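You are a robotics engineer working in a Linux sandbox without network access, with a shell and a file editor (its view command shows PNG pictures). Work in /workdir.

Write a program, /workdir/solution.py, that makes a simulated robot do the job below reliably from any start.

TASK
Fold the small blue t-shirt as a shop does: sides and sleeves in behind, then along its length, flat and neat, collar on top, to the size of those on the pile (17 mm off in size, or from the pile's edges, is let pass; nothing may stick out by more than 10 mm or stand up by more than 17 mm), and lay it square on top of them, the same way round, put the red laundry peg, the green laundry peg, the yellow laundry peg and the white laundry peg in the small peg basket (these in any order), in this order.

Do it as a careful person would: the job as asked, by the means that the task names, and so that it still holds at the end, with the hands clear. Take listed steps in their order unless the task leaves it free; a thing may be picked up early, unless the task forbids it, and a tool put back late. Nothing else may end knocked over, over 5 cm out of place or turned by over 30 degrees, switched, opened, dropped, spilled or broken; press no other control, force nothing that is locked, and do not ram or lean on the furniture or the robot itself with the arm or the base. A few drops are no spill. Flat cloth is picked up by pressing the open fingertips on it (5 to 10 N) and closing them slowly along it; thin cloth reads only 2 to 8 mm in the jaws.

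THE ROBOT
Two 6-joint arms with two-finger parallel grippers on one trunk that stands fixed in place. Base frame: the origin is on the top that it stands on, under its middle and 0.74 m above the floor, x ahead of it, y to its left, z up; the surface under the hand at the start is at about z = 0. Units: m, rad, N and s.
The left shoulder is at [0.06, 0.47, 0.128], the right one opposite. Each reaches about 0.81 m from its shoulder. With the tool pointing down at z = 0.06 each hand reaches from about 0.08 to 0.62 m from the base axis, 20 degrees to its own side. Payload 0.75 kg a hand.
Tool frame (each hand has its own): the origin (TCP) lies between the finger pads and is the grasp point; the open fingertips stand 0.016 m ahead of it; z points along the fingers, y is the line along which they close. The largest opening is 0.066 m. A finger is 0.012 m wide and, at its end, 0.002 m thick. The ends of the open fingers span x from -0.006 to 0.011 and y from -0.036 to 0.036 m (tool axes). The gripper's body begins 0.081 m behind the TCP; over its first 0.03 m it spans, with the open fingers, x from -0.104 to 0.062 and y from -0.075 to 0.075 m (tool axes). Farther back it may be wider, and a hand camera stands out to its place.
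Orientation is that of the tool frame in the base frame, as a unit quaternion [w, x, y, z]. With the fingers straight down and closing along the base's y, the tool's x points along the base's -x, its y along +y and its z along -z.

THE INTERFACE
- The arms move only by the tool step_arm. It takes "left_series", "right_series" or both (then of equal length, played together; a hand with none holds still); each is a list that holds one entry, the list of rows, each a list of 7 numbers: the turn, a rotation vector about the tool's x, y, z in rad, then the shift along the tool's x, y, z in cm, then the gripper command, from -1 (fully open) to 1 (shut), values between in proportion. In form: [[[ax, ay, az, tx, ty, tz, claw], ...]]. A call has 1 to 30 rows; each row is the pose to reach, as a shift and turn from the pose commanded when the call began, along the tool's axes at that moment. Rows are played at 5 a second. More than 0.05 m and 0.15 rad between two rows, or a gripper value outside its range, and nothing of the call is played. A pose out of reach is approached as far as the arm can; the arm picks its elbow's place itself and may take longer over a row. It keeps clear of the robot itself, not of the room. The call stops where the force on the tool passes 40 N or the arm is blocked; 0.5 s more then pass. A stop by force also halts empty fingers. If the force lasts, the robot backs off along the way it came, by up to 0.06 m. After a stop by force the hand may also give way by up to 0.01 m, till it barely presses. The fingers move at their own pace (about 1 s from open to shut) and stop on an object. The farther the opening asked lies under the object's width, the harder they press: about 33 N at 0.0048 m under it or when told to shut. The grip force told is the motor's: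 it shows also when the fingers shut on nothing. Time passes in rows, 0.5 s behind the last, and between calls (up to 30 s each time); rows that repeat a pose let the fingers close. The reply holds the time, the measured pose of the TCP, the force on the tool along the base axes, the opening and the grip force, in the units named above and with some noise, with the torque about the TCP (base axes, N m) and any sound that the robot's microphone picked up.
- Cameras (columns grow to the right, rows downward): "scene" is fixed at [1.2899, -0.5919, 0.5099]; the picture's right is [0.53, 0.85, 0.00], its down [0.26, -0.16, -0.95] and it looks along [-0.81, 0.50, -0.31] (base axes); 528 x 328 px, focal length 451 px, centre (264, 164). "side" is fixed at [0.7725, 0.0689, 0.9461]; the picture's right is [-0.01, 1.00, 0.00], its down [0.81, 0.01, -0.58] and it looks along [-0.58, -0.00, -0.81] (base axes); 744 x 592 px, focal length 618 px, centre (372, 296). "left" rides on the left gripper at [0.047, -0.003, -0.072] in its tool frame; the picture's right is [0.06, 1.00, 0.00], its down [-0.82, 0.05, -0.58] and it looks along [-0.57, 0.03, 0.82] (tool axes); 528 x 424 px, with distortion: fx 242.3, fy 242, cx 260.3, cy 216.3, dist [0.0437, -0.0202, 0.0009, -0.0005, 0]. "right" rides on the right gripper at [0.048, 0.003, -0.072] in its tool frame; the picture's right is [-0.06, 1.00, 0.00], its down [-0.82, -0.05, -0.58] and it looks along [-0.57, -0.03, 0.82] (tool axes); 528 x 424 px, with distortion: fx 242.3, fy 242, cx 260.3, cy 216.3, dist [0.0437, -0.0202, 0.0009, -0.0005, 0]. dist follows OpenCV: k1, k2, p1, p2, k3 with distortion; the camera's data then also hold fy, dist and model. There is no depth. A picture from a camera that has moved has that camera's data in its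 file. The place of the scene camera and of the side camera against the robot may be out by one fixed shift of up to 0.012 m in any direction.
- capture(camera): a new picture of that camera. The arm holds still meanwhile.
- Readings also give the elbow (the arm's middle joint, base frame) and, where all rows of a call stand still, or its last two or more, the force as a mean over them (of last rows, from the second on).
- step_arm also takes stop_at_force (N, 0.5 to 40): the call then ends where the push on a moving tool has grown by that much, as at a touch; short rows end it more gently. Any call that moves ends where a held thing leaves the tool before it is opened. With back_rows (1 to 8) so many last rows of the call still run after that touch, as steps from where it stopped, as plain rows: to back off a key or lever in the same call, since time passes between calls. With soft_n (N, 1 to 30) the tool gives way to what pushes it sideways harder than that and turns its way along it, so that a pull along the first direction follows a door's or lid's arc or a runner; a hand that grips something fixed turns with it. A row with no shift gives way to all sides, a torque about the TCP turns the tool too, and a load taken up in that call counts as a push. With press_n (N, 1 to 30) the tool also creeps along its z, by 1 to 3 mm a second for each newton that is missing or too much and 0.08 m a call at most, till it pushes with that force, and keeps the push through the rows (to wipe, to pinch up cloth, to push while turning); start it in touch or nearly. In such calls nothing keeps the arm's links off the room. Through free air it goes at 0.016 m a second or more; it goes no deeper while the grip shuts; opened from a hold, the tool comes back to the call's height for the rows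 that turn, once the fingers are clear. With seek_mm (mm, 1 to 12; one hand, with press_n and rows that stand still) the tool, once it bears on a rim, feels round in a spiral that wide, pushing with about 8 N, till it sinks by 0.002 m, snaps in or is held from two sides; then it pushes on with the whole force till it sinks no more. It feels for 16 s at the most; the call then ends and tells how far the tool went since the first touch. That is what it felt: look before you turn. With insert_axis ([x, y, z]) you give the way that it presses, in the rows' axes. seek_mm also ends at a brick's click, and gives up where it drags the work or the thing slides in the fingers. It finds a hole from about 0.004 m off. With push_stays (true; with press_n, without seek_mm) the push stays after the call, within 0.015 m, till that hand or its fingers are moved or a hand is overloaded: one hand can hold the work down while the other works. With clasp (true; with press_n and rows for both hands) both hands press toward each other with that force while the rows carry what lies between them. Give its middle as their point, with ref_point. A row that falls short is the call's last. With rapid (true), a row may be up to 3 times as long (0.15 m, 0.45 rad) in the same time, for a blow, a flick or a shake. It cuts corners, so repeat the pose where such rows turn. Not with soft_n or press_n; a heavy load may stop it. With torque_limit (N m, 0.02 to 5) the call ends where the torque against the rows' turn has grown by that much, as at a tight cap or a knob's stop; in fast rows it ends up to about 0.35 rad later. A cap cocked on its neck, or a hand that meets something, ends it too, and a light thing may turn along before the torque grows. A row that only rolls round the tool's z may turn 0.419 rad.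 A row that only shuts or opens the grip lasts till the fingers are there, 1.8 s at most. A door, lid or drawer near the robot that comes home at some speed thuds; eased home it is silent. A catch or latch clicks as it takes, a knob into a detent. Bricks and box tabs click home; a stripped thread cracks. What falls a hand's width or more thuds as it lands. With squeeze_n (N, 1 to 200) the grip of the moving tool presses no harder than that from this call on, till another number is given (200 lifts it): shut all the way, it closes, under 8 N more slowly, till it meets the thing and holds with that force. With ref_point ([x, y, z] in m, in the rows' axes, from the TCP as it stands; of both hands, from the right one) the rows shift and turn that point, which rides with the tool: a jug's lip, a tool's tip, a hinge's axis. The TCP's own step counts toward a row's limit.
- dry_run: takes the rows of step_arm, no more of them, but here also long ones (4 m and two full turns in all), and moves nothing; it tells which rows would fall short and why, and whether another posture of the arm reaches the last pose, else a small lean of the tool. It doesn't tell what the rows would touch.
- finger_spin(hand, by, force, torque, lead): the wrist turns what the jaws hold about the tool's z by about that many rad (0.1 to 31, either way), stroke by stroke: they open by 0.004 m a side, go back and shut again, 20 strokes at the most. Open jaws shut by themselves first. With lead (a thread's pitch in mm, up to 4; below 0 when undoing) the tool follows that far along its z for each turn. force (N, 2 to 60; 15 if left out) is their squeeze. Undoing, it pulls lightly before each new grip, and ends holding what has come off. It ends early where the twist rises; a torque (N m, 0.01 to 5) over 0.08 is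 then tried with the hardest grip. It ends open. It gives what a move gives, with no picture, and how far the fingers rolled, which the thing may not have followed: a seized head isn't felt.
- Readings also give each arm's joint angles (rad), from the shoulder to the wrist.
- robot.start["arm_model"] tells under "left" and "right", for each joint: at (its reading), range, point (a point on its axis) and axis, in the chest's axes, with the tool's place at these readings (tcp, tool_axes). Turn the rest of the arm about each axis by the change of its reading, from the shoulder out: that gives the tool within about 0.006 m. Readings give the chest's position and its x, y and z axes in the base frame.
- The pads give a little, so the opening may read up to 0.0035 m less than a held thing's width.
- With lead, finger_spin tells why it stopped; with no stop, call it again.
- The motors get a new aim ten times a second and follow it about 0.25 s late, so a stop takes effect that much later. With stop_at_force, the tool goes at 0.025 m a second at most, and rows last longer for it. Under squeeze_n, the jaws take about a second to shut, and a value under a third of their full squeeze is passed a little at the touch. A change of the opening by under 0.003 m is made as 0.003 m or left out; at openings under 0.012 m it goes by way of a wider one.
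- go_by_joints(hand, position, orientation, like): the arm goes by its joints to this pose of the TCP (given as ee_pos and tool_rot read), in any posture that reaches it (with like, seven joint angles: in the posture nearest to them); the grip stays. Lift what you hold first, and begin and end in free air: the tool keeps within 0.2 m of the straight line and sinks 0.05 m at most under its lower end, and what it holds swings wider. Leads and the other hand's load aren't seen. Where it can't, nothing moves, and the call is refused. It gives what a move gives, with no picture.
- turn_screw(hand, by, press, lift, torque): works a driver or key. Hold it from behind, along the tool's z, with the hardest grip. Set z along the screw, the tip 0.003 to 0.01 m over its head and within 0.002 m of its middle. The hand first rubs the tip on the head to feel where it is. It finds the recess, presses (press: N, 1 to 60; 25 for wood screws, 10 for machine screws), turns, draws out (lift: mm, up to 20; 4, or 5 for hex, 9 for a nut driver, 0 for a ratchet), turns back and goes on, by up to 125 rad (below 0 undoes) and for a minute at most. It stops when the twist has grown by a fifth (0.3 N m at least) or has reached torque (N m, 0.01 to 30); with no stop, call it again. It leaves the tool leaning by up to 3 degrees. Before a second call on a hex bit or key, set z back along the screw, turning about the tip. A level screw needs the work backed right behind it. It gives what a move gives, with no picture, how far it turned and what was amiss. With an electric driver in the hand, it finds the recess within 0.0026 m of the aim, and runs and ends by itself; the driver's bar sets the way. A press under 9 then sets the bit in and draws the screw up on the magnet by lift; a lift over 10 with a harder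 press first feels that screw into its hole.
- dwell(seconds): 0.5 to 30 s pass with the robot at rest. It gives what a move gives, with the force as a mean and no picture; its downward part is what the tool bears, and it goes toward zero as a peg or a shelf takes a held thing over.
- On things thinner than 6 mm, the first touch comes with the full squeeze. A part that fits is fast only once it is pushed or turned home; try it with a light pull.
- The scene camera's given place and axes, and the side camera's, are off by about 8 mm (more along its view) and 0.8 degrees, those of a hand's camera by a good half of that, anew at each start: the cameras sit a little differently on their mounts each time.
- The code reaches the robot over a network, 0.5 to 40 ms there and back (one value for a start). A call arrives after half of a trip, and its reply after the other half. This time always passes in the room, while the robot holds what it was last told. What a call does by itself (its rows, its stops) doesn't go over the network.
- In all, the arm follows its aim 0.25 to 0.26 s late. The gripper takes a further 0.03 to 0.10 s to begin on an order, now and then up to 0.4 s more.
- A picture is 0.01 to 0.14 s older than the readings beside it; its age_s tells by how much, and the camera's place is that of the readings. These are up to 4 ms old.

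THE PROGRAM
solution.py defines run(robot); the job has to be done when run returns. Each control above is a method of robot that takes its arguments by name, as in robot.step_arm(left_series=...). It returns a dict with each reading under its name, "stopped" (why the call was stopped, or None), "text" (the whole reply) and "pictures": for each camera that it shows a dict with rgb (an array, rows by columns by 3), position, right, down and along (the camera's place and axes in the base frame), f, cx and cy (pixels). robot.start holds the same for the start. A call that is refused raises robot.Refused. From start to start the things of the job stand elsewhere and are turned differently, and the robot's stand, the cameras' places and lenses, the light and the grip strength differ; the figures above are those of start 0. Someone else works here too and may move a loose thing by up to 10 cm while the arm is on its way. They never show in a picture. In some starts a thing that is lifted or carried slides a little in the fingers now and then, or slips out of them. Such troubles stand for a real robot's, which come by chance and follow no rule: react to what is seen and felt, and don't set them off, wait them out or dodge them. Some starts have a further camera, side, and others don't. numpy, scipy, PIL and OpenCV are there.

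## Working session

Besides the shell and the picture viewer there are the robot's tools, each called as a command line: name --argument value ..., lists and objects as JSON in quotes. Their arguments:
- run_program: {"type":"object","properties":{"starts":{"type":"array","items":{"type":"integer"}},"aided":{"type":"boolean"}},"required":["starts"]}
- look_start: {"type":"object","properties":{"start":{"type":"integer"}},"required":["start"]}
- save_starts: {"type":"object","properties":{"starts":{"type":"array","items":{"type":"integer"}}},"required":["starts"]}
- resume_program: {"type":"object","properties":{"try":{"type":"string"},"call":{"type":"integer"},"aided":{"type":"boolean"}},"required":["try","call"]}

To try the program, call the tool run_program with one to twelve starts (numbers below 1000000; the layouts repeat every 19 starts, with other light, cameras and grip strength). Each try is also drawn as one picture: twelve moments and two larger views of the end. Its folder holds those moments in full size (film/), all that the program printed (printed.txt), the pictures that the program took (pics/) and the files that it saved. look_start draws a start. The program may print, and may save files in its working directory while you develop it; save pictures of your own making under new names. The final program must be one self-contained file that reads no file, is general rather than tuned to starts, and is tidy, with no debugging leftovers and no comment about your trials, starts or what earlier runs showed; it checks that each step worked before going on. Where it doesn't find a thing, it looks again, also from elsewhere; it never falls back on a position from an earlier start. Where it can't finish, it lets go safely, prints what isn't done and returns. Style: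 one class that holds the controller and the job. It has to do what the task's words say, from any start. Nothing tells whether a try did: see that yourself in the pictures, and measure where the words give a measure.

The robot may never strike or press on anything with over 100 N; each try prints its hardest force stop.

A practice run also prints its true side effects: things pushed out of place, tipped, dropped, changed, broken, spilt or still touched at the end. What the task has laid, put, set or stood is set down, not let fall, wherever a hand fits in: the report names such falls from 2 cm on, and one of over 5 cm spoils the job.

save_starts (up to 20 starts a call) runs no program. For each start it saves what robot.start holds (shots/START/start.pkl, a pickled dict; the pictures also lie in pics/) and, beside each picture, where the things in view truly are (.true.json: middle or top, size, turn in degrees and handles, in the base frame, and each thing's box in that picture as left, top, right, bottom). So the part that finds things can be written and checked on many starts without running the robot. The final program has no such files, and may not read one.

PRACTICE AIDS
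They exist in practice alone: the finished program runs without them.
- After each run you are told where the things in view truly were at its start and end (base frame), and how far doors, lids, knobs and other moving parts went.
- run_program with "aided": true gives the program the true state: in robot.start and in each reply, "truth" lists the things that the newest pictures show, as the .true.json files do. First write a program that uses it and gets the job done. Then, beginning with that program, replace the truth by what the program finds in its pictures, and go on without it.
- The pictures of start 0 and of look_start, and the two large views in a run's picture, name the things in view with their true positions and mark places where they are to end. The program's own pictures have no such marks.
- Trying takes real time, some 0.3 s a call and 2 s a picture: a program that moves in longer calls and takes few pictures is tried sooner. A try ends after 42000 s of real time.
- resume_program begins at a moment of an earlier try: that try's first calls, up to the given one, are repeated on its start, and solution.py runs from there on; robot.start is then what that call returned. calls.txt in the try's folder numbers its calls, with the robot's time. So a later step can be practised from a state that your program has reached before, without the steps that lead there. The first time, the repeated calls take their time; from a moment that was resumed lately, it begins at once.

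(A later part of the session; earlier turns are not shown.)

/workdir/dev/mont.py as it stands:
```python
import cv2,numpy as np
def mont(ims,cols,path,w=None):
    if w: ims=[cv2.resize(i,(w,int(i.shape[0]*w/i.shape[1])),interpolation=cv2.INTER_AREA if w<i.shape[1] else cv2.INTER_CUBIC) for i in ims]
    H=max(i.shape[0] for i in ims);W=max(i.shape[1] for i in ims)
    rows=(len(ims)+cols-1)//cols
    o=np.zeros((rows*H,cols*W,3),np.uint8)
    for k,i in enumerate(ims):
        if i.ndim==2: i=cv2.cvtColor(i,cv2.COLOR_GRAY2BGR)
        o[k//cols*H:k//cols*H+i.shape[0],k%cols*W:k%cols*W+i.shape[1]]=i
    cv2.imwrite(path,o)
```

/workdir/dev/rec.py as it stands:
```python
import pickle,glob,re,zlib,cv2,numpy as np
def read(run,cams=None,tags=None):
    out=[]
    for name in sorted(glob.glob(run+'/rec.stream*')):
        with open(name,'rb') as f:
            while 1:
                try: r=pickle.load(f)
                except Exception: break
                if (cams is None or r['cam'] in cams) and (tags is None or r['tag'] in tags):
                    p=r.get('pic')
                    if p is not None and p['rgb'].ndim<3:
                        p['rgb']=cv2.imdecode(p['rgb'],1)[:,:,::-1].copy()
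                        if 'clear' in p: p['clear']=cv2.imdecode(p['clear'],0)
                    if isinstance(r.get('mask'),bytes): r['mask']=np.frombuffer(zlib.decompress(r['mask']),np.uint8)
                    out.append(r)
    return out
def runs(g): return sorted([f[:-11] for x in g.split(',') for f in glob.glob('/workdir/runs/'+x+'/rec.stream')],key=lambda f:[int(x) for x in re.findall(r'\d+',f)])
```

```bash
cd /workdir; sed -n 830,1300p solution.py
```

```text
    along = (points - points.mean(0)) @ axis
    return points.mean(0) + axis * np.percentile(along, [1, 99]).mean(), heading(axis)


def find_basket(picture, region):
    """The middle of the wicker basket's rim in a top view at the rim's height, or None."""
    red, blue = np.moveaxis(chroma(picture, 1.5) - chroma(WOOD), -1, 0)
    wicker = np.clip(-blue / 0.2, 0, 1) * (abs(red) < 0.2) * ~grown(is_yellow(picture) & (picture[..., 0] > 190), 0.01)
    radius = np.hypot(*np.mgrid[-28:29, -28:29]) * 3 * CELL
    inner, outer = (radius > 0.06) & (radius < BASKET_RADIUS), (radius > BASKET_RADIUS + 0.005) & (radius < 0.12)
    score = cv2.filter2D(wicker[::3, ::3].astype(np.float32), -1, inner / inner.sum() - outer / outer.sum())
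    _, top, _, (col, row) = cv2.minMaxLoc(score * region[::3, ::3])
    if top < 0.4:
        return None
    middle, rays, radii = place_of(3 * row, 3 * col), direction(np.arange(0, 360, 5)), np.arange(0.07, 0.116, 0.001)
    for _ in range(2):
        profile = value_at(wicker, middle + radii[:, None, None] * rays)
        rim = radii[np.argmin(ndimage.gaussian_filter1d(profile, 2, axis=0, order=1), 0)]
        good = abs(rim - np.median(rim)) < 0.01
        middle = middle + np.linalg.lstsq(np.c_[rays, np.ones(len(rays))][good], rim[good], rcond=None)[0][:2]
    return middle


class ShirtFolder:
    """Drives the two arms and does the job with them."""

    def __init__(self, robot):
        self.robot = robot
        self.reading = dict(robot.start)
        self.errors = {h: np.zeros(12) for h in HANDS}
        self.friction = {h: FRICTION for h in HANDS}
        self.sag = {h: SAG for h in HANDS}
        self.opening = {h: self.width(h) for h in HANDS}
        self.sent, self.aim, self.trim, self.joints, self.slack = {}, {}, {}, {}, {}
        self.gains, self.clear, self.deeper = {}, {}, 0
        self.front = self.table = self.middle_y = self.collar = None
        self.pile = self.pile_home = self.basket = self.basket_home = None
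        self.stacked = False
        for hand in HANDS:
            self.resync(hand)

    # ------------------------------------------------------------- readings

    def call(self, name, **arguments):
        try:
            reply = getattr(self.robot, name)(**arguments)
        except self.robot.Refused as refusal:
            raise Hitch(f"{name} was refused ({refusal})") from refusal
        self.reading.update(reply)
        return reply

    def read_pose(self, hand):
        w, x, y, z = self.reading[hand + "_tool_rot"]
        rot = Rot.from_quat([x, y, z, w])
        return self.reading[hand + "_ee_pos"] + FINGERTIP * rot.apply(UP), rot

    def pose(self, hand):
        """Where the fingertips truly are, as far as the calibration tells."""
        return offset_pose(hand, *self.read_pose(hand), self.errors[hand][:6])

    def width(self, hand):
        return self.reading[hand + "_gripper_width"]

    def load(self, hand):
        return self.reading[hand + "_ft_force"][2]

    def holds(self, hand):
        return self.opening[hand] == 0 and self.width(hand) > 0.00025

    def check_grip(self, *hands):
        if not all(self.holds(h) for h in hands):
            raise Hitch("the fingers are empty")

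    def resync(self, hand):
        """Command the pose that the hand has, so that later rows start from a known one."""
        self.sent[hand], self.aim[hand] = self.read_pose(hand), self.pose(hand)
        self.joints[hand] = joints_of(hand, *self.aim[hand])[0]
        self.trim[hand], self.slack[hand] = np.zeros(6), np.zeros(6)
        with suppress(Hitch):
            p, rot, joints = (list(self.reading[f"{hand}_{key}"]) for key in ("ee_pos", "tool_rot", "joint angles"))
            self.call("go_by_joints", hand=hand, position=p, orientation=rot, like=joints)

    # --------------------------------------------------------------- motion

    def follow(self, *steps, speed=0.036, hold=0, trimmed=False, **options):
        """Play steps, each {hand: (position, rotation, opening)}; what is None or left out stays.
        A step may also give its own "speed", its least number of "rows", and "ramp" for fingers
        that move along with it. With `trimmed`, the misses noted by `note_miss` are made up for."""
        hands = [h for h in HANDS if any(h in step for step in steps)]
        scale = 3 if options.get("rapid") else 1
        rows = [{h: (*self.aim[h], self.opening[h]) for h in hands}]
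        for step in steps:
            rows += rows_to(rows[-1], step, step.get("speed", speed), 0.11 * scale)
        for h in hands:
            self.trim[h] *= trimmed
            self.aim[h] = rows[-1][h][:2]
        commands = [{h: self.sent[h] for h in hands}]
        for row in rows[1:] + rows[-1:] * hold:
            commands += split(commands[-1], {h: (*self.command_for(h, *row[h][:2]), row[h][2]) for h in hands}, scale)
        del commands[0]
        while commands:
            far = [any((self.sent[h][1].inv() * row[h][1]).magnitude() > 2.6 for h in hands) for row in commands[:30]]
            count = (far + [True]).index(True)
            self.send(commands[:count], options)
            del commands[:count]

    def send(self, commands, options):
        """Play commanded poses in one call; a stop or a large shortfall is a hitch."""
        series = {h: [] for h in commands[0]}
        for row in commands:
            for h, (to, turned, opening) in row.items():
                p, rot = self.sent[h]
                shift = rot.inv().apply(to - FINGERTIP * turned.apply(UP) - p) + FINGERTIP * UP
                series[h].append([*(rot.inv() * turned).as_rotvec().tolist(), *(100 * shift).tolist(), claw(opening)])
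        reply = self.call("step_arm", **{h + "_series": [rows] for h, rows in series.items()}, **options)
        for h, (to, turned, opening) in commands[-1].items():
            self.sent[h], self.opening[h] = (to, turned), opening
        if reply["stopped"] or "out of reach" in reply["text"]:
            short = max(np.linalg.norm(self.sent[h][0] - self.read_pose(h)[0]) for h in series)
            aims = dict(self.aim)
            for h in series:
                self.resync(h)
            if reply["stopped"] or short > 0.03:
                self.opening.update({h: 0 if self.reading[h + "_gripper_force"] > 5 else self.width(h) for h in series})
                raise Hitch(f"the move ended early ({reply['stopped'] or 'out of reach'})")
            self.aim = aims

    def command_for(self, hand, p, rot):
        """The command that brings the hand to a pose despite joint offsets, sag and friction."""
        p, rot = p + self.trim[hand][:3], Rot.from_rotvec(self.trim[hand][3:]) * rot
        q, limit = joints_of(hand, p, rot)[0], self.friction[hand]
        self.slack[hand] = np.clip(self.slack[hand] + 3 * (q - self.joints[hand]), -limit, limit)
        self.joints[hand] = q
        return offset_pose(hand, p, rot, self.slack[hand] + self.sag[hand] - self.errors[hand][:6])

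    def note_miss(self, hands):
        """Note by how much each hand has missed its aim, for the trimmed moves that follow."""
        for h in hands:
            (p, rot), (now, turned) = self.aim[h], self.pose(h)
            miss = np.r_[p - now, (rot * turned.inv()).as_rotvec()]
            self.trim[h] = np.clip(self.trim[h] + miss, *np.outer([-1, 1], [0.02] * 3 + [0.05] * 3))

    def moved(self, hands, shift, opening=None):
        """A step that shifts hands from where they are aimed."""
        return {h: (self.aim[h][0] + shift, None, opening) for h in hands}

    def travel(self, goals, hold=1):
        """Take empty hands quickly through free air, rising first where they are low."""
        rises = {h: risen(h, *self.aim[h]) for h in goals if self.aim[h][0][2] < 0.085}
        self.follow(*([rises] if rises else []), goals, speed=0.07, hold=hold, rapid=True)

    def touch_down(self, poses, opening, force):
        """Set the open fingertips on the table at these poses, pressing with about this force. They
        come straight down, so that the joints' friction has settled when the free load is read."""
        high, low = ({h: (p + z * UP, rot) for h, (p, rot) in poses.items()} for z in (0.055, 0.026))
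        self.travel({h: (*eased(h, p - rot.apply(0.04 * UP), rot), opening) for h, (p, rot) in high.items()}, hold=0)
        self.follow(high, low, speed=0.025, hold=1)
        self.note_miss(poses)
        free = {h: self.load(h) for h in poses}
        self.follow(self.moved(poses, -0.026 * UP), speed=0.014, trimmed=True)
        for _ in range(3):
            lack = {h: force - (self.load(h) - free[h]) for h in poses}
            if max(lack.values()) < 0.4 * force:
                break
            sink = {h: np.clip(lack[h] / STIFFNESS, 0, 0.004) for h in poses}
            self.follow({h: (self.aim[h][0] - sink[h] * UP,) for h in poses}, trimmed=True)

    def pinch(self, grips, opening=0.034):
        """Pinch up the cloth at {hand: (position, rotation, side)}. With a side, the finger
        opposite it stays on the spot and the other sweeps the cloth's edge in from that side."""
        sweeps = {}
        for h, (_, rot, side) in grips.items():
            line = rot.apply([0, 1, 0])
            sweeps[h] = line * np.sign(line[:2] @ side) / 2
        self.touch_down({h: (p + sweeps[h] * opening, rot) for h, (p, rot, _) in grips.items()}, opening, 8)
        spots = {h: self.aim[h][0] - sweeps[h] * opening for h in grips}
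        rows = 4 if any(map(np.any, sweeps.values())) else 1
        self.follow({**{h: (spots[h] + sweeps[h] * 0.013, None, 0.013) for h in grips}, "rows": rows, "ramp": True},
                    {h: (spots[h] + sweeps[h] * 0.004, None, 0) for h in grips},
                    {**{h: (spots[h] + 0.004 * UP,) for h in grips}, "rows": 2},
                    {**{h: (at(spots[h], max(0.012, grips[h][0][2] + 0.005)),) for h in grips}, "rows": 2},
                    trimmed=True)
        self.deeper = 0 if all(map(self.holds, grips)) else min(self.deeper + DEEPER, 2 * DEEPER)
        self.check_grip(*grips)

    def release(self, hands, away):
        """Let go of cloth that trails from the fingers, and draw them back from it."""
        self.follow(self.moved(hands, 0.004 * UP, 0.018), {**self.moved(hands, at(0.022 * away, 0.024)), "rows": 2},
                    self.moved(hands, at(0.028 * away, 0.09)), trimmed=True)

    def let_go(self):
        """Bring what the hands hold back over the table, set it down and lift them clear."""
        full = [h for h in HANDS if self.holds(h)]
        if any(self.aim[h][0][0] > self.front - 0.03 for h in full):
            with suppress(Hitch):
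                self.follow({h: easy_pose(h, np.clip(self.aim[h][0], (0, -1, 0.1), (0.2, 1, 0.2))) for h in full})
        high = [h for h in full if self.holds(h) and self.aim[h][0][2] > 0.02]
        if high:
            with suppress(Hitch):
                lowered = {h: at(self.aim[h][0], min(self.aim[h][0][2], 0.1)) for h in high}
                self.follow({h: easy_pose(h, lowered[h], *attitude(self.aim[h][1])) for h in high})
                self.follow({h: (at(self.aim[h][0], 0.01),) for h in high}, speed=0.01, stop_at_force=15)
        with suppress(Hitch):
            wider = {h: max(self.opening[h], self.width(h) + 0.016) for h in HANDS}
            self.follow({h: (self.aim[h][0] + 0.003 * UP, None, wider[h]) for h in HANDS},
                        {h: (at(self.aim[h][0], max(self.aim[h][0][2], 0.1)),) for h in HANDS})

    def attempt(self, step, *arguments, tries=4, afresh=False):
        """Do a step, and again if it goes wrong or its pictures cannot be measured.
        Where it spoils the folding, that helps only if the step begins afresh."""
        for _ in range(tries):
            try:
                return step(*arguments)
            except (Hitch, ValueError, IndexError) as trouble:
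                print(f"{step.__name__}: {trouble}")
                self.let_go()
                if isinstance(trouble, Spoilt) and not afresh:
                    raise
        raise Hitch(f"{step.__name__} keeps going wrong")

    # -------------------------------------------------------------- looking

    def capture(self, hand):
        """A hand camera's picture, with the arm's joint angles and the camera's place on the hand."""
        picture = self.call("capture", camera=hand)["pictures"][hand]
        p, rot = self.read_pose(hand)
        axes = np.stack([picture[k] for k in ("right", "down", "along")], 1)
        view = {k: picture[k] for k in ("rgb", "f", "fy", "cx", "cy", "dist")}
        view.update(hand=hand, joints=joints_of(hand, p, rot)[0], lens=rot.inv().apply(picture["position"] - p),
                    mount=rot.inv().as_matrix() @ axes)
        return view

    def placed(self, view):
        """The view with its camera put where the calibration has it."""
        e = self.errors[view["hand"]]
        p, rot = pose_of(view["hand"], view["joints"] + e[:6])
        return dict(view, position=p + rot.apply(view["lens"] + e[6:9]), clear=self.clear[view["hand"]],
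                    axes=(rot * Rot.from_rotvec(e[9:])).as_matrix() @ view["mount"])

    def look(self, hand):
        return balanced(self.placed(self.capture(hand)), self.gains[hand])

    def survey(self):
        """Views of the table from both hands, high above it."""
        self.travel({h: viewpoint(h, *OVERLOOK) for h in HANDS}, hold=2)
        return [self.look(h) for h in HANDS]

    def peek(self, hand, spot, height, yaw=None):
        """A view of one spot from close above it."""
        yaw = bearing(hand, spot) if yaw is None else yaw
        p = at(spot - (0.3 * height - 0.02) * direction(yaw), height)
        self.travel({hand: (*easy_pose(hand, p, yaw), FULL_OPENING)}, hold=2)
        return self.look(hand)

    def inspect(self, spot, z, offsets=((0.06, 0), (0, 0.06), (-0.06, 0), (0, -0.06))):
        """Views of a spot from several places close above it."""
        self.stand_by(RIGHT)
        views = []
        for offset in offsets:
            self.travel({LEFT: viewing_pose(LEFT, at(spot + offset, z), 0.36)}, hold=2)
            views.append(self.look(LEFT))
        return views

    def stand_by(self, hand):
        self.travel({hand: viewpoint(hand, *STAND_BY)}, hold=0)

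    def calibrate(self):
        """Find each arm's joint offsets, friction and camera mount from overlapping views of the table."""
        views, lags = [], {h: [] for h in HANDS}
        self.travel({h: viewpoint(h, *STAND_BY) for h in HANDS})
        for stop in TOUR:
            self.follow({h: viewpoint(h, *stop) for h in HANDS}, hold=2)
            for h in HANDS:
                views.append(self.capture(h))
                lag = self.joints[h] - self.errors[h][:6] - views[-1]["joints"]
                lags[h].append((self.slack[h] / self.friction[h], lag))
        for h in HANDS:
            friction, sag = fit_lag(*np.array(lags[h]).transpose(1, 2, 0))
            self.friction[h], self.sag[h] = np.maximum(self.friction[h] + friction, 0.3 * FRICTION), self.sag[h] + sag
            self.clear[h] = clear_of_fingers([v for v in views if v["hand"] == h])
            self.gains[h] = colour_cast([self.placed(v) for v in views if v["hand"] == h])
        views = [balanced(self.placed(v), self.gains[v["hand"]]) for v in views]
        errors = np.zeros(24)
        for gate, scales in ((0.11, (40, 20, 10, 5, 3, 2, 2)), (0.04, (3, 2, 1.5, 1, 1, 1))):
            pairs, rays = match_views([self.placed(v) for v in views], gate)
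            if len(pairs) < 200:
                raise Hitch("the hand cameras show too little of the table")
            errors, misfit = fit_arms(views, pairs, rays, errors, scales)
            self.errors = dict(zip(HANDS, errors.reshape(2, 12)))
        if misfit > 2:
            raise Hitch("the views do not agree")
        self.aim = {h: self.pose(h) for h in HANDS}
        self.front = front_edge(mosaic([self.placed(v) for v in views], 0))
        self.table = (MAP_X[:, None] < self.front + 0.03) & (MAP_Y > -0.56)

    # ------------------------------------------------------ basket and pegs

    def locate_basket(self):
        """Look at the basket where it was last seen, and search for it if it is not there."""
        for search in (self.basket is None, True):
            if search:
                views = self.survey() + [self.peek(RIGHT, spot, 0.28) for spot in (np.array([0.2, -0.25]), BASKET_PARK)]
                self.stand_by(LEFT)
                self.basket = find_basket(mosaic(views, BASKET_TOP), self.table)
            if self.basket is not None:
                view = self.peek(RIGHT, self.basket, 0.24)
                middle = find_basket(mosaic([view], BASKET_TOP), near(self.basket, 0.03))
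                if middle is not None:
                    self.basket = middle
                    return view
        raise Hitch("the basket is not in view")

    def move_basket(self, goal):
        """Carry the basket by its rim, just above the table and without turning it."""
        self.locate_basket()
        if goal is BASKET_PARK and self.basket_home is None:
            self.basket_home = self.basket
        outward = direction(20)
        rot = tool(110, -20 * outward)
        grip, place = (at(middle + 0.078 * outward, 0.028) for middle in (self.basket, goal))
        self.travel({RIGHT: (grip + at(0.03 * outward, 0.1), rot, 0.045)}, hold=0)
        self.follow({RIGHT: (grip,)}, {RIGHT: (None, None, 0)}, speed=0.025, hold=1)
        self.check_grip(RIGHT)
        self.note_miss([RIGHT])
        lift, lane = 0.014 * UP, at(BASKET_LANE + 0.078 * outward, 0.028)
        way = [lane] if (grip[0] - lane[0]) * (place[0] - lane[0]) < 0 else []
        self.follow(*({RIGHT: (p + lift, rot)} for p in (grip, *way, place)), speed=0.03, trimmed=True)
        self.check_grip(RIGHT)
        self.follow({RIGHT: (place,), "rows": 2}, {RIGHT: (None, None, 0.04)},
                    {RIGHT: (place + at(0.02 * outward, 0.08),)}, trimmed=True)
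        self.basket = goal
        self.locate_basket()
        if np.linalg.norm(self.basket - goal) > 0.025:
            raise Hitch("the basket is not where it should be")

    def return_basket(self):
        if self.basket_home is not None:
            self.move_basket(self.basket_home)

    def locate_pegs(self, colours):
        """The pegs' places and headings, from more viewpoints until all are found."""
        views, pegs = self.survey(), {}
        self.stand_by(LEFT)
        for spot in (None, (0.35, -0.3), (0.3, -0.05), (0.1, -0.2), (0.38, -0.47)):
            if spot:
                views = [self.peek(RIGHT, np.array(spot), 0.28)]
            picture = mosaic(views, PEG_TOP)
            pile = grown(is_yellow(picture) & (MAP_Y > 0.15), 0.02)
            region = self.table & (MAP_Y < 0.25) & ~near((0, 0), 0.07) & ~pile
            for colour in colours:
                pegs[colour] = pegs.get(colour) or find_peg(picture, colour, region)
            if all(pegs.values()):
                return pegs
        raise Hitch("not all pegs are in view")

    def pick_peg(self, colour, spot, angle):
        """Take a peg that was last seen at a spot; tells its heading in the fingers."""
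        own = bearing(RIGHT, spot)
        view = self.peek(RIGHT, spot, 0.13, own + wrap(angle - own, 180))
        found = find_peg(mosaic([view], PEG_TOP), colour, near(spot, 0.06))
        if not found:
            raise Hitch(f"the {colour} peg is no longer there")
        spot, angle = found
        p, rot = peg_pose(spot, angle)
        self.follow({RIGHT: (p + 0.03 * UP, rot, 0.036)}, hold=1)
        self.note_miss([RIGHT])
        self.follow({RIGHT: (p,), "speed": 0.015}, {RIGHT: (None, None, 0)},
                    {RIGHT: (p + 0.022 * UP,), "rows": 2}, trimmed=True)
        if not 0.006 < self.width(RIGHT) < 0.026:
            raise Hitch(f"the {colour} peg is not in the fingers")
        return angle

    def set_peg_down(self, held, spot, angle, floor, over):
        """Carry the held peg at the height `over` and lay it on a floor at a spot and heading."""
        p, rot = self.aim[RIGHT]
        place, turned = at(spot, p[2] - 0.02 + floor), turned_to(spot, rot, angle - held)
        self.follow({RIGHT: (at(p, over),)}, {RIGHT: (at(spot, over), turned)}, speed=0.04, hold=1)
        self.check_grip(RIGHT)
        self.note_miss([RIGHT])
        self.follow({RIGHT: (place,), "speed": 0.02}, {RIGHT: (None,)},
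                    {RIGHT: (None, None, self.width(RIGHT) + 0.012)}, {RIGHT: (at(spot, 0.09),)}, trimmed=True)

    def clear_pegs(self):
        """Lay the pegs aside that lie where the shirt is to be spread."""
        for _ in range(3):
            pegs = self.locate_pegs(PEG_COLOURS)
            in_the_way = [c for c in sorted(pegs, key=lambda c: pegs[c][0][1]) if bar(*pegs[c])[:, 1].max() > PEG_LIMIT]
            if not in_the_way:
                return
            for colour in in_the_way:
                place = free_place([bar(*peg) for c, peg in pegs.items() if c != colour], self.front)
                self.set_peg_down(self.pick_peg(colour, *pegs[colour]), *place, floor=0, over=0.028)
                pegs[colour] = place
        raise Hitch("pegs are still in the way")

    def pegs_outside(self):
        """The colours of the pegs that are not seen in the basket."""
        picture = mosaic([self.locate_basket()], PEG_TOP + BASKET_FLOOR)
        return [colour for colour in PEG_COLOURS if not find_peg(picture, colour, near(self.basket, 0.06), WICKER)]

    def stow_pegs(self):
        """Lay the pegs side by side in the basket."""
        for colour, peg in self.locate_pegs(self.pegs_outside()).items():
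            spot = self.basket + (0.024 * (list(PEG_COLOURS).index(colour) - 1.5), 0)
            self.set_peg_down(self.pick_peg(colour, *peg), spot, 90, floor=BASKET_FLOOR, over=0.07)
            if colour in self.pegs_outside():
                raise Hitch(f"the {colour} peg is not in the basket")

    def make_room(self):
        """Clear the middle of the table, where the shirt is spread."""
        self.attempt(self.locate_pile)
        self.middle_y = min(0, corners(self.pile, PILE_SIZE)[:, 1].min() - 0.25)
        self.attempt(self.move_basket, BASKET_PARK)
        self.attempt(self.clear_pegs)

    # ------------------------------------------------------------- the pile

    def locate_pile(self):
        """Find the pile's frame: its first axis runs from the collar to the fold."""
        spot, angle = (np.array([0.3, 0.45]), 0) if self.pile is None else (self.pile[2], heading(self.pile[0]))
        z, test = (PILE_TOP + 0.013, is_blue) if self.stacked else (PILE_EDGE, is_yellow)
        for aside in (0, 0, -0.2, 0.3):
            mask = silhouette(self.inspect(spot, z, [(0.03, 0), (-0.03, 0)]), z, test, near(spot, 0.3))
            if area(mask) < 0.005:
                spot = spot + (0, aside)
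                continue
            middle = box_of(points_of(mask), angle)[0][2]
            if 0.03 < area(mask) < 0.06 and np.linalg.norm(middle - spot) < 0.045:
                self.pile = rectangle_of(points_of(mask), angle)[0]
                return
            spot = middle
        raise Hitch("the pile is not in full view")

    def push_pile(self, goal, way, steer):
        """Slide the pile toward a goal with the open fingertips against its side. They are kept
        just clear of the table, as higher up they would shift the upper shirts alone."""
        frames, point = push_plan(self.pile, goal, way, steer)
        for aside in np.outer(0.018 * np.array([0, -1, 1, -2, 2, -3, 3]), rotated(way, 90)):
            options = [(h, pushing_poses(h, frames, point + aside, way, flip)) for h in HANDS for flip in (0, 180)]
            hand, poses = max(options, key=lambda option: len(option[1]))
            if len(poses) > 2:
                break
        else:
            raise Hitch("the pile's side is out of reach")
        (start, rot), floor = poses[0], 0.002
        waiting = {h: viewpoint(h, *STAND_BY) for h in HANDS}
        self.travel({**waiting, hand: (*risen(hand, start, rot), FULL_OPENING)}, hold=0)
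        if start[0] < self.front - 0.03:
            self.touch_down({hand: poses[0]}, FULL_OPENING, 7)
            floor = min(self.pose(hand)[0][2] - start[2], 0.004)
        else:
            self.follow({hand: (start + 0.045 * UP, rot)}, {hand: (start + 0.016 * UP,)}, hold=1)
            self.note_miss([hand])
        poses = [(p + (floor + PUSH_CLEARANCE) * UP, rot) for p, rot in poses]
        self.follow({hand: (poses[0][0] + 0.002 * UP,)}, trimmed=True)
        for share in (0.25, 0.5):
            self.follow({hand: (poses[0][0] + share * (poses[1][0] - poses[0][0]),), "rows": 2}, hold=1, trimmed=True)
            self.note_miss([hand])
        for pose, frame in zip(poses[1:], frames):
            if self.pose(hand)[0][2] > self.aim[hand][0][2] + PUSH_RISE:
                break
            self.follow({hand: pose}, speed=0.016, trimmed=True)
            self.note_miss([hand])
            self.pile = frame
        self.follow(self.moved([hand], at(-0.02 * way @ self.pile[:2], 0.004)), trimmed=True)
        self.follow({hand: risen(hand, *self.aim[hand])}, trimmed=True)

    def move_pile(self, goal, leeway, steer=0):
        """Push the pile till it is within `leeway` of a goal: along it, across it and in degrees."""
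        for _ in range(12):
            miss = np.r_[local(goal, self.pile[2]), wrap(heading(self.pile[0]) - heading(goal[0]))]
```

```bash
cd /workdir; sed -n 1300,1740p solution.py
```

```text
            miss = np.r_[local(goal, self.pile[2]), wrap(heading(self.pile[0]) - heading(goal[0]))]
            off = abs(miss) > leeway
            if not off.any():
                return
            axis = int(off[1] or not off[0])
            self.push_pile(goal, -np.copysign(1, miss[axis]) * np.eye(2)[axis], axis * steer)
            self.locate_pile()
        raise Hitch("the pile does not come to its place")

    # ---------------------------------------------------- spreading the shirt

    def see_shirt(self, z=0.004):
        """Views of the shirt, and its silhouette at a height."""
        views = self.survey()
        mask = silhouette(views, z, is_blue, self.table & (MAP_X[:, None] > -0.1))
        if area(mask) < 0.01:
            views += [self.peek(h, np.array([0.25, 0.3 * SIDE[h]]), 0.3) for h in HANDS]
            mask = silhouette(views[2:], z, is_blue, self.table)
        if area(mask) < 0.01:
            raise Hitch("the shirt is not in view")
        return views, mask

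    def grip_at(self, hand, spot, side, leeway, turn=0):
        """A grip for `pinch` that leaves the wrist room for a turn, or None where none fits."""
        fingers = spot + np.outer([-0.3, 1], 0.03 * side)
        on_pile = (abs(local(self.pile, fingers)) < PILE_SIZE / 2 + 0.015).all(1).any()
        if on_pile or fingers[:, 0].max() > self.front - 0.004:
            return None
        own = bearing(hand, spot)
        yaw = own + wrap(heading(side) + 90 - own + turn / 2, 180) - turn / 2
        pose = level_pose(hand, spot, yaw, leeway) or level_pose(hand, spot, yaw + 180, leeway)
        return pose and (*pose, side)

    def hold_at(self, spots, sides, turn):
        """Grips for both hands at two spots that lie side by side along y after a turn, or None."""
        order = np.argsort([-rotated(spot, turn)[1] for spot in spots])
        grips = {h: self.grip_at(h, spots[i], sides[i], 55, turn) for h, i in zip(HANDS, order)}
        return grips if abs(turn) < 105 and all(grips.values()) else None

    def end_hold(self, points):
        """A hold at the two ends of cloth that lies drawn out: grips, span and shift, or None."""
        frame, size = box_of(points, 90)
        tips, sides = np.stack([tip_toward(points, way) for way in (frame[0], -frame[0])], 1)
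        spots = tips - (BITE + self.deeper) * sides
        grips = size[0] > 0.38 and self.hold_at(spots, sides, wrap(90 - heading(spots[0] - spots[1])))
        return grips and (grips, min(np.linalg.norm(spots[0] - spots[1]) + 0.015, 0.465 - 2 * self.deeper), 0)

    def tips_hold(self, points):
        """A hold on cloth that has been laid out doubled, at the tip that it hung from and at a free one."""
        first = tip_toward(points, direction(-125))
        for second in front_tips(points)[:6]:
            tips, sides = np.stack([first, second], 1)
            spots = tips - (BITE + self.deeper) * sides
            span = np.linalg.norm(spots[0] - spots[1])
            grips = span > 0.25 and self.hold_at(spots, sides, wrap(90 - heading(spots[1] - spots[0])))
            if grips:
                return grips, np.clip(span + 0.01, 0.28, 0.44), 0
        return None

    def corner_holds(self, frame, misses, points, face_up):
        """The holds at the hem or at a side whose corners lie free, best first:
        whether the shirt would end print down, the hold's kind, and the hold."""
        options, middle, bite = [], on(frame, SHIRT_LENGTH / 2, 0), BITE + self.deeper
        for marks, tips, sides in free_corners(frame, misses, points):
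            spots, line = tips - bite * sides, unit(tips[0] - tips[1])
            span = np.linalg.norm(marks[0] - marks[1]) - bite * (sides[0] - sides[1]) @ line
            for turn in wrap(np.array([90, -90]) - heading(line)):
                grips, inward = self.hold_at(spots, sides, turn), rotated(middle - spots.mean(0), turn)
                if grips:
                    kind = "side" if marks[1, 0] else "hem"
                    options.append(((inward[0] < 0) == face_up, kind, (grips, span, -inward[1]), abs(turn)))
        return [option[:3] for option in sorted(options, key=lambda option: (option[0], option[1], option[3]))]

    def fold_line_hold(self, frame, outs):
        """A hold on the fold line of one of these sides. Laid out by it, the shirt
        turns over, and that side comes to lie on what was its underside."""
        for out in sorted(outs, key=lambda v: -v[0]):
            spots, turn = on(frame, FOLD_GRIPS, np.zeros(2)) + np.outer(FOLD_LINES, out), -heading(out)
            grips = self.hold_at(spots, (0.5 * out, 0.5 * out), turn)
            if grips:
                grips = {h: (p, rot, np.zeros(2)) for h, (p, rot, _) in grips.items()}
                return grips, np.ptp(FOLD_GRIPS) + 0.004, -0.015 * rotated(frame[0], turn)[1]
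        return None

    def lay_out(self, span, shift, end, top):
        """Lift the cloth by both grips, hang it beyond the table's front edge and draw it in over
        that edge, which smooths it. The grips end `span` apart at x = `end`, `shift` off the middle."""
        left, right = (self.aim[h][0][:2] for h in HANDS)
        start, angle, y = (left + right) / 2, 90 + wrap(heading(left - right) - 90), max(self.middle_y + shift, -0.085)
        twist = {h: attitude(self.aim[h][1])[0] - angle for h in HANDS}

        def both(xy, z, lean=0, share=1):
            line = angle + share * (90 - angle)
            half = span / 2 * direction(line)
            return {h: easy_pose(h, at(xy + SIDE[h] * half, z), line + twist[h], (lean, 0)) for h in HANDS}

        hang, out = np.array([0.42, y]), np.array([self.front + 0.07, y])
        self.follow(*(both(start + f * (hang - start), z, 0, share)
                      for f, z, share in ((0.05, 0.12, 0.05), (0.3, 0.28, 0.4), (0.65, top - 0.03, 0.72), (1, top, 1))))
        self.check_grip(*HANDS)
        self.follow(both(out - (0.01, 0), top - 0.01), {**both(out, top - 0.03), "rows": 3},
                    both(out, 0.25), both(out, 0.10), both(out - (0.09, 0), 0.04, 20),
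                    both((end + 0.045, y), 0.025, 28), both((end, y), 0.007, 33))
        self.check_grip(*HANDS)
        self.release(HANDS, np.array([-1.0, 0]))

    def hang_out(self, hand, grip):
        """Lift the cloth by one grip and lay it down at full length."""
        self.stand_by(LEFT if hand == RIGHT else RIGHT)
        self.pinch({hand: grip})
        top, end = np.array([0.19, 0.10]), (0.385, -0.315) if hand == RIGHT else (0.30, -0.15)
        roll = wrap(attitude(grip[1])[0] - bearing(hand, grip[0]))
        way = [at(grip[0], 0.15), at((grip[0][:2] + top) / 2, 0.38), at(top, 0.51), at(top, 0.51),
               *(at(top + f * (end - top), z) for f, z in ((0.15, 0.44), (0.5, 0.24), (0.85, 0.05), (1, 0.012)))]
        self.follow(*({hand: easy_pose(hand, p, bearing(hand, p) + roll)} for p in way))
        self.check_grip(hand)
        self.release([hand], unit(end - top))

    def tip_hold(self, points, drawn_out):
        """A hand and its grip on one tip of the cloth, if possible on one that has not been held."""
        heaped = box_of(points, 90)[1][0] < 0.3
        tips = [] if heaped or drawn_out else front_tips(points)
        tips += [tip_toward(points, direction(turn + (-90 if heaped else 100))) for turn in (0, -30, 30, -60, 60, 180)]
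        for hand in (RIGHT, LEFT):
            for tip, side in tips:
                grip = self.grip_at(hand, tip - (BITE + self.deeper) * side, side, 60)
                if grip:
                    return hand, grip
        raise Hitch("no tip of the cloth is within reach")

    def next_hold(self, mask, face_up, history):
        """The kind of hold that brings the shirt on from how it lies, and the hold; None if it has to be hung anew."""
        points, options = points_of(mask), []
        if area(mask) > 0.075:
            frame, misses = fit_outline(mask, OUTLINE, BODY, self.front)
            flat = agreement(misses, BODY) > 0.84 and area(mask) > 0.128
            if flat or set(history[-2:]) - {"hem", "side"}:
                holds = self.corner_holds(frame, misses, points, face_up)
                options = [(kind, hold) for down, kind, hold in holds if not (flat and down)]
            if flat:
                fold = "fold", self.fold_line_hold(frame, (frame[1], -frame[1]))
                options.insert(0 if face_up else len(options), fold)
        if history[-1] == "tip":
            options.append(("ends", self.end_hold(points)))
        if history[-1] == "ends":
            options.append(("tips", self.tips_hold(points)))
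        return next((option for option in options if option[1]), ("tip", None))

    def spread_shirt(self):
        """Work the shirt flat, till it lies print down with its first side folded in."""
        history = [None]
        for _ in range(MOST_MOVES):
            views, mask = self.see_shirt()
            face_up = len(print_on(views, mask, 0.004)) > 60
            frame = half_folded(mask, self.front) if history[-1] == "fold" else None
            if frame is not None and not face_up:
                return
            hold = frame is not None and self.fold_line_hold(frame, [frame[1]])
            kind, hold = ("fold", hold) if hold else self.next_hold(mask, face_up, history)
            try:
                if kind == "tip":
                    self.hang_out(*self.tip_hold(points_of(mask), history[-1] == "tip"))
                elif kind == "fold":
                    self.pinch(hold[0], 0.052)
                    self.lay_out(*hold[1:], min(0.125, self.front - 0.355), 0.38)
                else:
                    self.pinch(hold[0])
                    self.lay_out(*hold[1:], 0.082, 0.39 if kind == "ends" else 0.46)
                history.append(kind)
            except Hitch as hitch:
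                print(f"spread_shirt: {hitch}")
                self.let_go()
        raise Spoilt("the shirt does not come flat")

    # ------------------------------------------------------ folding the shirt

    def fold_second_side(self):
        """Carry the hem corner and the sleeve of the open side over the back."""
        mask = self.see_shirt()[1]
        points, frame = points_of(mask), half_folded(mask, self.front, 1.4)
        if frame is None:
            raise Spoilt("the first side is not folded flat")
        self.collar, out, bite = frame[0], frame[1], BITE + self.deeper
        folded = np.array([edge_toward(points, on(frame, s, 0), -out) for s in np.linspace(0.04, 0.36, 9)])
        crease = np.polyfit(*local(frame, folded).T, 1) + (0, CREASE_GAP)
        hem = edge_toward(points, on(frame, 0.02, 0.13), -frame[0])
        sleeve = tip_toward(points[local(frame, points)[:, 0] > 0.28], out)[0]
        corner = edge_toward(points, hem + 0.016 * frame[0], out)
        spots = sorted([corner - bite * out, sleeve - bite * out], key=lambda xy: -xy[1])
        grips = {h: self.grip_at(h, spot, out, 20) for h, spot in zip(HANDS, spots)}
        if not all(grips.values()):
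            raise Spoilt("the open side is out of reach")
        self.pinch(grips)

        def swung(angle, lean, rise=0.0, slack=0.0):
            step = {}
            for h, spot in zip(HANDS, spots):
                (s, t), (cos, sin) = local(frame, spot), direction(angle)
                radius = t - np.polyval(crease, s)
                p = at(spot + (radius * (cos - 1) + slack) * out, 0.008 + rise + 0.85 * radius * sin)
                step[h] = easy_pose(h, p, attitude(grips[h][1])[0], lean * out)
            return step

        self.follow(swung(30, 0, slack=-0.005), swung(60, 5, slack=-0.005), swung(90, 12), swung(120, 22),
                    swung(150, 32, 0.004, 0.005), swung(180, 38, 0.008, 0.008), speed=0.03, trimmed=True)
        self.check_grip(*HANDS)
        self.release(HANDS, -out)

    def see_strip(self):
        """The frame of the shirt with both sides folded in."""
        points = points_of(self.see_shirt(0.008)[1])
        frame, size = box_of(points, heading(self.collar))
        if not (0.39 < size[0] < 0.46 and 0.163 < size[1] < 0.207):
            raise Spoilt("the sides are not folded in neatly")
        frame = midline(points, frame, np.linspace(-0.18, 0.16, 15))
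        self.collar = frame[0]
        hem = [edge_toward(points, on(frame, 0, t), -frame[0]) @ frame[0] for t in (-0.06, -0.04, 0.04, 0.06)]
        frame[2] += (np.median(hem) - frame[2] @ frame[0]) * frame[0]
        return frame

    def turn_strip(self):
        """Press on both ends of the half-folded shirt and slide it round till its hem lies at the mast."""
        goal = np.array([np.clip(self.front - 0.455, 0.054, 0.075), 0])
        for _ in range(4):
            frame = self.see_strip()
            turn = -heading(frame[0])
            if abs(turn) < 6 and (abs(frame[2] - goal) < (0.012, 0.018)).all():
                return frame
            spots = on(frame, TURN_GRIPS, np.zeros(2))
            hands = (RIGHT, LEFT) if frame[0][1] > 0 else (LEFT, RIGHT)
            grips = {h: self.grip_at(h, spot, 0.4 * frame[1], 40, turn) for h, spot in zip(hands, spots)}
            if not all(grips.values()):
                raise Spoilt("the folded shirt is out of reach")
            self.touch_down({h: grip[:2] for h, grip in grips.items()}, 0.024, 6)
            start, end = spots.mean(0), goal + (np.mean(TURN_GRIPS), 0)
            steps = []
            for f in np.linspace(0.1, 1, 10):
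                bulge = 0.02 * np.sin(np.pi * f) * abs(turn) / 90
                middle = start + (end - start) * (min(1, 1.6 * f), f * f) + (bulge, 0)
                steps.append({h: easy_pose(h, at(middle + rotated(spot - start, f * turn), self.aim[h][0][2]),
                                           attitude(grips[h][1])[0] + f * turn) for h, spot in zip(hands, spots)})
            self.collar = direction(heading(frame[0]) + turn / 2)
            self.follow(*steps, speed=0.02, trimmed=True, press_n=4)
            self.collar = direction(0)
            self.follow(self.moved(HANDS, 0.09 * UP), trimmed=True)
            for h in HANDS:
                self.resync(h)
        raise Hitch("the shirt does not lie straight")

    def fold_length(self):
        """Carry the shoulders over onto the hem."""
        frame = self.attempt(self.turn_strip)
        angle = heading(frame[0])

        def both(s, z, lean=0, t=SHOULDER_GRIP[1]):
            tip = Rot.from_rotvec(-lean * at(direction(angle + 90), 0), degrees=True)
            yaws = {h: angle - 90 * SIDE[h] for h in HANDS}
            return {h: (at(on(frame, s, t * SIDE[h]), z), tip * tool(yaws[h], 28 * direction(yaws[h]))) for h in HANDS}

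        held = min(SHOULDER_GRIP[0], self.front - 0.03 - frame[2][0])
        self.travel(both(0.33, 0.2, t=0.13), hold=0)
        self.pinch({h: (p, rot, np.zeros(2)) for h, (p, rot) in both(held, 0).items()}, 0.036)
        pulled = held + np.clip(self.front - 0.368, 0.098, 0.116) - frame[2][0]
        end = pulled - 2 * held + 2 * (SHIRT_LENGTH - PILE_SIZE[0]) - LENGTH_SLACK
        last = np.interp(on(frame, end, 0)[0], (0.09, 0.11, 0.16), (18, 25, 38))
        arc = [both(pulled + f * (end - pulled), z, share * last) for f, z, share in FOLD_ARC]
        self.follow({**both(pulled, 0.035, 8), "speed": 0.025}, *arc, speed=0.03, trimmed=True)
        self.check_grip(*HANDS)
        self.follow(self.moved(HANDS, 0.002 * UP, 0.022), {**both(end - 0.022, 0.05, last, 0.08), "rows": 2},
                    both(end - 0.022, 0.12, last, 0.12), both(0.16, 0.22, 10, 0.2), trimmed=True)
        self.collar = -frame[0]

    def see_packet(self, spot, floor=0.0):
        """Look closely at the folded shirt, which lies at the height `floor`."""
        views = self.inspect(spot, floor + 0.02)
        mask = silhouette(views, floor + 0.015, is_blue, near(spot, 0.22))
        if area(mask) < 0.02:
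            raise Spoilt("the folded shirt is not where it was laid")
        packet = measure_packet(views, mask, floor, heading(-self.collar))
        if (abs(packet.size - PILE_SIZE) > 0.025).any():
            raise Spoilt("the folded shirt is not of the pile's size")
        self.collar = -packet.frame[0]
        return packet

    def press_down(self, p, angle):
        """Press on a point with the fingertips of the nearer hand, set one behind the other along an angle."""
        hand, other = HANDS if p[1] > -0.02 else HANDS[::-1]
        self.stand_by(other)
        self.touch_down({hand: easy_pose(hand, p, angle - 90 * SIDE[hand])}, 0.024, 8)
        self.follow({hand: (None,)}, hold=2, trimmed=True)
        self.follow(self.moved([hand], 0.07 * UP), trimmed=True)

    def smooth(self, spot, floor):
        """Press down what stands up on the folded shirt, and tell how it lies then."""
        packet = self.see_packet(spot, floor)
        for _ in range(3):
            heights, limit = packet.heights.copy(), min(np.nanmedian(packet.heights) + 0.011, floor + 0.034)
            if np.nanmax(heights) < limit:
                break
            for _ in range(3):
                if np.nanmax(heights) > limit:
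                    bump = points_of(largest(heights > np.nanmax(heights) - 0.002)).mean(0)
                    self.press_down(at(bump, floor + 0.012), heading(packet.frame[0]))
                    heights[near(bump, 0.035)] = np.nan
            packet = self.see_packet(packet.frame[2], floor)
        return packet

    # ----------------------------------------------------- stacking the shirt

    def fetch_pile(self, packet):
        """Push the pile round in front of the folded shirt, where both hands reach it."""
        self.locate_pile()
        if self.pile_home is None:
            self.pile_home = self.pile
        nearest = on(packet.frame, packet.size[0] / 2, 0)[0] + PILE_SIZE[0] / 2 + 0.02
        x = np.clip(self.front - 0.075, nearest, nearest + 0.01)
        if self.pile[2][1] > 0.1:
            self.move_pile(frame_of((x + 0.004, 0.235), 0), (0.016, 0.03, 12))
        self.move_pile(frame_of((x, packet.frame[2][1]), 0), (0.03, 0.014, 6), steer=5)

    def return_pile(self):
        """Push the pile back to where it stood, but clear of the arm's foot.
        It comes in from the front, as no hand gets behind it there."""
        if self.pile_home is None:
            return
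        middle, angle = self.pile_home[2], heading(self.pile_home[0])
        foot = SHOULDER[LEFT][:2]
        room = np.linalg.norm(np.maximum(abs(local(self.pile_home, foot)) - PILE_SIZE / 2, 0)) - FOOT_RADIUS
        home = frame_of(middle + np.clip(0.025 - room, 0, 0.015) * unit(middle - foot), angle)
        self.locate_pile()
        if self.pile[2][1] < 0.15:
            self.move_pile(frame_of((self.pile[2][0] - 0.03, 0.18), 0), (0.15, 0.035, 10), steer=18)
            self.move_pile(frame_of((self.pile[2][0], 0.26), 0), (0.15, 0.03, 10))
        lane = np.clip(middle[0] + 0.03, 0.345, 0.365)
        for y in (max(middle[1] - 0.05, 0.44), 0.28, 0.44):
            if self.pile[2][0] > 0.385:
                self.move_pile(frame_of((lane, y), 0), (0.15, 0.03, 12), steer=25)
        if self.pile[2][1] < middle[1] - 0.12:
            self.move_pile(frame_of((lane, middle[1] - 0.07), 0), (0.15, 0.03, 12), steer=15)
        self.move_pile(frame_of(on(home, 0.015, 0), angle), (0.15, 0.012, 20))
        self.move_pile(home, (0.016, 0.016, 12))

    def lay_on_pile(self, spot):
        """Scoop up both sides of the folded shirt near its fold, and draw it up onto the pile.
        The inner fingers pin the layers while the outer ones sweep in under them."""
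        packet = self.see_packet(spot)
        start, bite, felt = packet.frame, SCOOP + self.deeper / 2, {}

        def jaws(frame, opening, z, shut=False):
            lean = min(SCOOP_LEAN, np.degrees(np.arcsin(min(SCOOP_PIN / opening, 1)))) if z < 0.01 else SCOOP_LEAN
            (wide, high), step = opening / 2 * direction(lean), {}
            for h, (s, t) in packet.holds.items():
                p = at(on(frame, s, t + SIDE[h] * (wide - bite)), z + high + felt.get(h, 0))
                step[h] = (p, tool(heading(frame[0]), -lean * SIDE[h] * frame[1]), 0 if shut else opening)
            return step

        def set_down(frame, floor):
            z = floor + 0.012
            self.follow({**jaws(frame, 0.008, z, True), "rows": 3}, jaws(frame, 0.016, z),
                        {**jaws(frame, 0.064, z), "rows": 5, "ramp": True}, trimmed=True)
            self.follow({h: (self.aim[h][0] + at(0.02 * SIDE[h] * frame[1], 0.09),) for h in HANDS}, trimmed=True)

        self.touch_down({h: pose[:2] for h, pose in jaws(start, 0.05, 0).items()}, 0.05, 8)
        felt = {h: self.aim[h][0][2] - pose[0][2] for h, pose in jaws(start, 0.05, 0).items()}
        self.follow(*({**jaws(start, opening, 0), "rows": 2, "ramp": True} for opening in (0.038, 0.028, 0.02, 0.014)),
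                    jaws(start, 0.008, 0.001, True), {**jaws(start, 0.008, 0.02, True), "rows": 2}, trimmed=True)
        felt = {}
        if min(map(self.width, HANDS)) < ALL_LAYERS and self.deeper < 2 * DEEPER:
            self.deeper += DEEPER
            set_down(start, 0)
            raise Hitch("the fingers do not hold all layers")
        self.check_grip(*HANDS)
        goal = frame_of(on(self.pile, DRAG_LAG, 0), heading(self.pile[0]) - DRAG_SKEW)
        shares, heights = zip(*DRAG_ARC)
        way = steady_turn(start, goal[2] - start[2], wrap(heading(goal[0]) - heading(start[0])), shares)
        self.follow(*(jaws(frame, 0.008, z, True) for frame, z in zip(way, heights)), speed=0.018, hold=1, trimmed=True)
        self.check_grip(*HANDS)
        self.note_miss(HANDS)
        set_down(goal, PILE_TOP)
        self.collar, self.stacked = -goal[0], True

    def clear_pile(self):
        """Take off the pile what lies on it of the shirt."""
        self.stacked = False
        points = points_of(self.see_shirt(PILE_TOP)[1])
        above = points[(abs(local(self.pile, points)) < PILE_SIZE / 2 - 0.025).all(1)]
        if len(above):
            spot = above[np.argmin(np.linalg.norm(above - above.mean(0), axis=1))]
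            self.hang_out(RIGHT, (*easy_pose(RIGHT, at(spot, PILE_TOP + 0.004)), np.zeros(2)))

    def make_neat(self, spot, pile=None):
        """Smooth the folded shirt, on the table or on the pile, and check it."""
        packet = self.attempt(self.smooth, spot, 0 if pile is None else PILE_TOP)
        faults = faults_of(packet, pile)
        if faults:
            raise Spoilt(faults)
        return packet

    # --------------------------------------------------------------- the job

    def fold_and_stack(self):
        """One round, from however the shirt lies till it lies neatly on the pile."""
        if self.pile_home is not None and self.pile[2][1] < self.pile_home[2][1] - 0.04:
            self.attempt(self.clear_pile)
            self.attempt(self.return_pile)
        self.spread_shirt()
        self.attempt(self.fold_second_side)
        self.attempt(self.fold_length)
        packet = self.make_neat(np.array([0.18, 0]))
        self.attempt(self.fetch_pile, packet)
        self.attempt(self.lay_on_pile, packet.frame[2])
        self.make_neat(self.pile[2], self.pile)

    def put_shirt_away(self):
        self.make_room()
        self.attempt(self.fold_and_stack, tries=MOST_ROUNDS, afresh=True)

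    def do_job(self):
        """Do the steps in their order, and tell of those that could not be done."""
        try:
            self.attempt(self.calibrate)
        except Hitch:
            print("Not done: the shirt is not folded, and the pegs are not in the basket.")
            return
        steps = [("the shirt does not lie neatly folded on the pile", self.put_shirt_away, 1),
                 ("the pile is not back in its place", self.return_pile, 4),
                 ("the basket is not back in its place", self.return_basket, 4),
                 ("not all pegs are in the basket", self.stow_pegs, 6)]
        for failure, step, tries in steps:
            try:
                self.attempt(step, tries=tries)
            except Hitch:
                print(f"Not done: {failure}.")
        with suppress(Hitch):
            self.travel({h: viewpoint(h, *STAND_BY) for h in HANDS})


def run(robot):
    ShirtFolder(robot).do_job()
```

```bash
cd /workdir; cat dev/off.py; cat dev/t41.py; sed -n 40,140p runs/040_start176/calls.txt | cut -c1-110 | grep -n -i "capture" | head -60; ls runs/040_start176/pics | grep png | tr '\n' ' '
```

```text
import sys,pickle,time; sys.path.insert(0,'/workdir/dev')
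from core import *
from mont import mont
np.set_printoptions(precision=3,suppress=True,linewidth=200)
def placed(view,errors):
    e=errors[view['hand']]; p,rot=pose_of(view['hand'],view['joints']+e[:6])
    return dict(view,position=p+rot.apply(view['lens']+e[6:9]),axes=(rot*Rot.from_rotvec(e[9:])).as_matrix()@view['mount'])
def load_old(run,cal=None):
    d=pickle.load(open(f'/workdir/runs/{run}/rec.pkl','rb')); c=pickle.load(open(f'/workdir/runs/{cal or run}/rec.pkl','rb'))
    def prep(V): return [dict(placed(dict(v,lens=v['lens']-(v['lens'][2]>-.08)*FINGERTIP*UP),d['errors']),clear=d['clear'][v['hand']]) for v in V]
    C=prep(c['views']); g={h:colour_cast([v for v in C if v['hand']==h]) for h in HANDS}
    return [balanced(v,g[v['hand']]) for v in prep(d['views'])],d
def cell(xy): return tuple(np.round(((np.asarray(xy)[:2]-(MAP_X[0],MAP_Y[0]))/CELL)[::-1]).astype(int).tolist())
def outline_on(img,mask,col=(255,0,255)):
    cv2.drawContours(img,cv2.findContours(mask.astype(np.uint8),cv2.RETR_EXTERNAL,cv2.CHAIN_APPROX_NONE)[0],-1,col,1)
# t41.py : side profiles of all recorded stacks
import sys,re,pickle,glob,os; sys.path.insert(0,'/workdir/dev')
from off import *
import rec as REC
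ALL=np.ones((len(MAP_X),len(MAP_Y)),bool); S=np.arange(-.105,.112,.003)
cache='/workdir/dev/stacks.pkl'; D=pickle.load(open(cache,'rb')) if os.path.exists(cache) else {}
for run in REC.runs('037*,038*'):
    if any(k[0]==run[-3:] for k in D): continue
    cur=None; G={}
    for r in REC.read(run,('mark','view')):
        if r['cam']=='mark': cur=r['tag']
        elif cur and cur!='end': G.setdefault(cur,[]).append(r['pic'])
    T=list(G); last=[t for t in T if t[0]=='s'][-1]; tab=[t for t in T[:T.index(last)] if t[0]=='p'][-1]
    D[run[-3:],'stack']=points_of(silhouette(G[last],.057,is_blue,ALL)); D[run[-3:],'table']=points_of(silhouette(G[tab],.015,is_blue,ALL))
for f in sorted(glob.glob('/workdir/runs/*/views.pkl')):
    n=f[-13:-10]
    if (n,'stack') not in D:
        d=pickle.load(open(f,'rb')); D[n,'stack']=points_of(silhouette(d['stack'],.057,is_blue,ALL)); D[n,'table']=points_of(silhouette(d['table'],.015,is_blue,ALL))
pickle.dump(D,open(cache,'wb'))
def prof(P):
    f,sz=rectangle_of(P,0); L=local(f,P)
    return sz,np.array([[ (k*L[abs(L[:,0]-s)<.002,1]).max(initial=0) for s in S] for k in(1,-1)])
if __name__=='__main__':
    for n in sorted({k[0] for k in D}):
        if len(sys.argv)>1 and int(n)<int(sys.argv[1]): continue
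        out=[]
        for key in('table','stack'):
            sz,E=prof(D[n,key]); W=E.sum(0); i=(S>-.092)&(S<-.04); st=(E[:,3:]-E[:,:-3])[:,i[:-3]].max(1)
            out.append(f"{np.round(sz*1000).astype(int)} W "+' '.join('%3.0f'%(1000*np.interp(s,S,W)) for s in(.1,.05,0,-.05,-.085))+f' step {np.round(st*1000).astype(int)}')
        print(n,' | '.join(out))
3:42 70.6 s capture
5:44 71.7 s capture
8:47 74.0 s capture
10:49 75.1 s capture
12:51 77.9 s capture
13:52 77.9 s capture
16:55 81.4 s capture
18:57 83.1 s capture
21:60 87.0 s capture
27:66 97.0 s capture
30:69 101.2 s capture
31:70 101.2 s capture
35:74 108.1 s capture
42:81 124.8 s capture
49:88 135.3 s capture
50:89 135.3 s capture
54:93 142.6 s capture
61:100 159.2 s capture
62:101 159.2 s capture
65:104 164.7 s capture
68:107 168.4 s capture
69:108 168.5 s capture
72:111 173.9 s capture
75:114 177.7 s capture
76:115 177.7 s capture
79:118 183.2 s capture
83:122 188.0 s capture
89:128 198.2 s capture
91:130 199.4 s capture
94:133 204.0 s capture
95:134 204.1 s capture
98:137 209.3 s capture
000_left.png 000_right.png 000_scene.png 000_side.png 005_left.png 006_right.png 009_left.png 010_right.png 012_left.png 013_right.png 016_left.png 017_right.png 019_left.png 020_right.png 022_left.png 023_right.png 026_left.png 027_right.png 029_left.png 030_right.png 033_left.png 034_right.png 036_left.png 037_right.png 040_left.png 041_right.png 043_left.png 044_right.png 048_left.png 050_left.png 054_left.png 056_left.png 058_left.png 059_right.png 063_right.png 065_right.png 069_right.png 077_right.png 080_left.png 081_right.png 086_right.png 096_right.png 104_left.png 105_right.png 110_right.png 118_left.png 119_right.png 123_right.png 126_left.png 127_right.png 131_right.png 134_left.png 135_right.png 139_right.png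 143_right.png 150_right.png 153_right.png 156_left.png 157_right.png 160_right.png 168_right.png 170_right.png 177_right.png 180_right.png 188_right.png 190_right.png 193_right.png 197_left.png 198_right.png 201_right.png 204_right.png 207_left.png 208_right.png 212_right.png 220_right.png 223_left.png 224_right.png 228_right.png 235_right.png 
```

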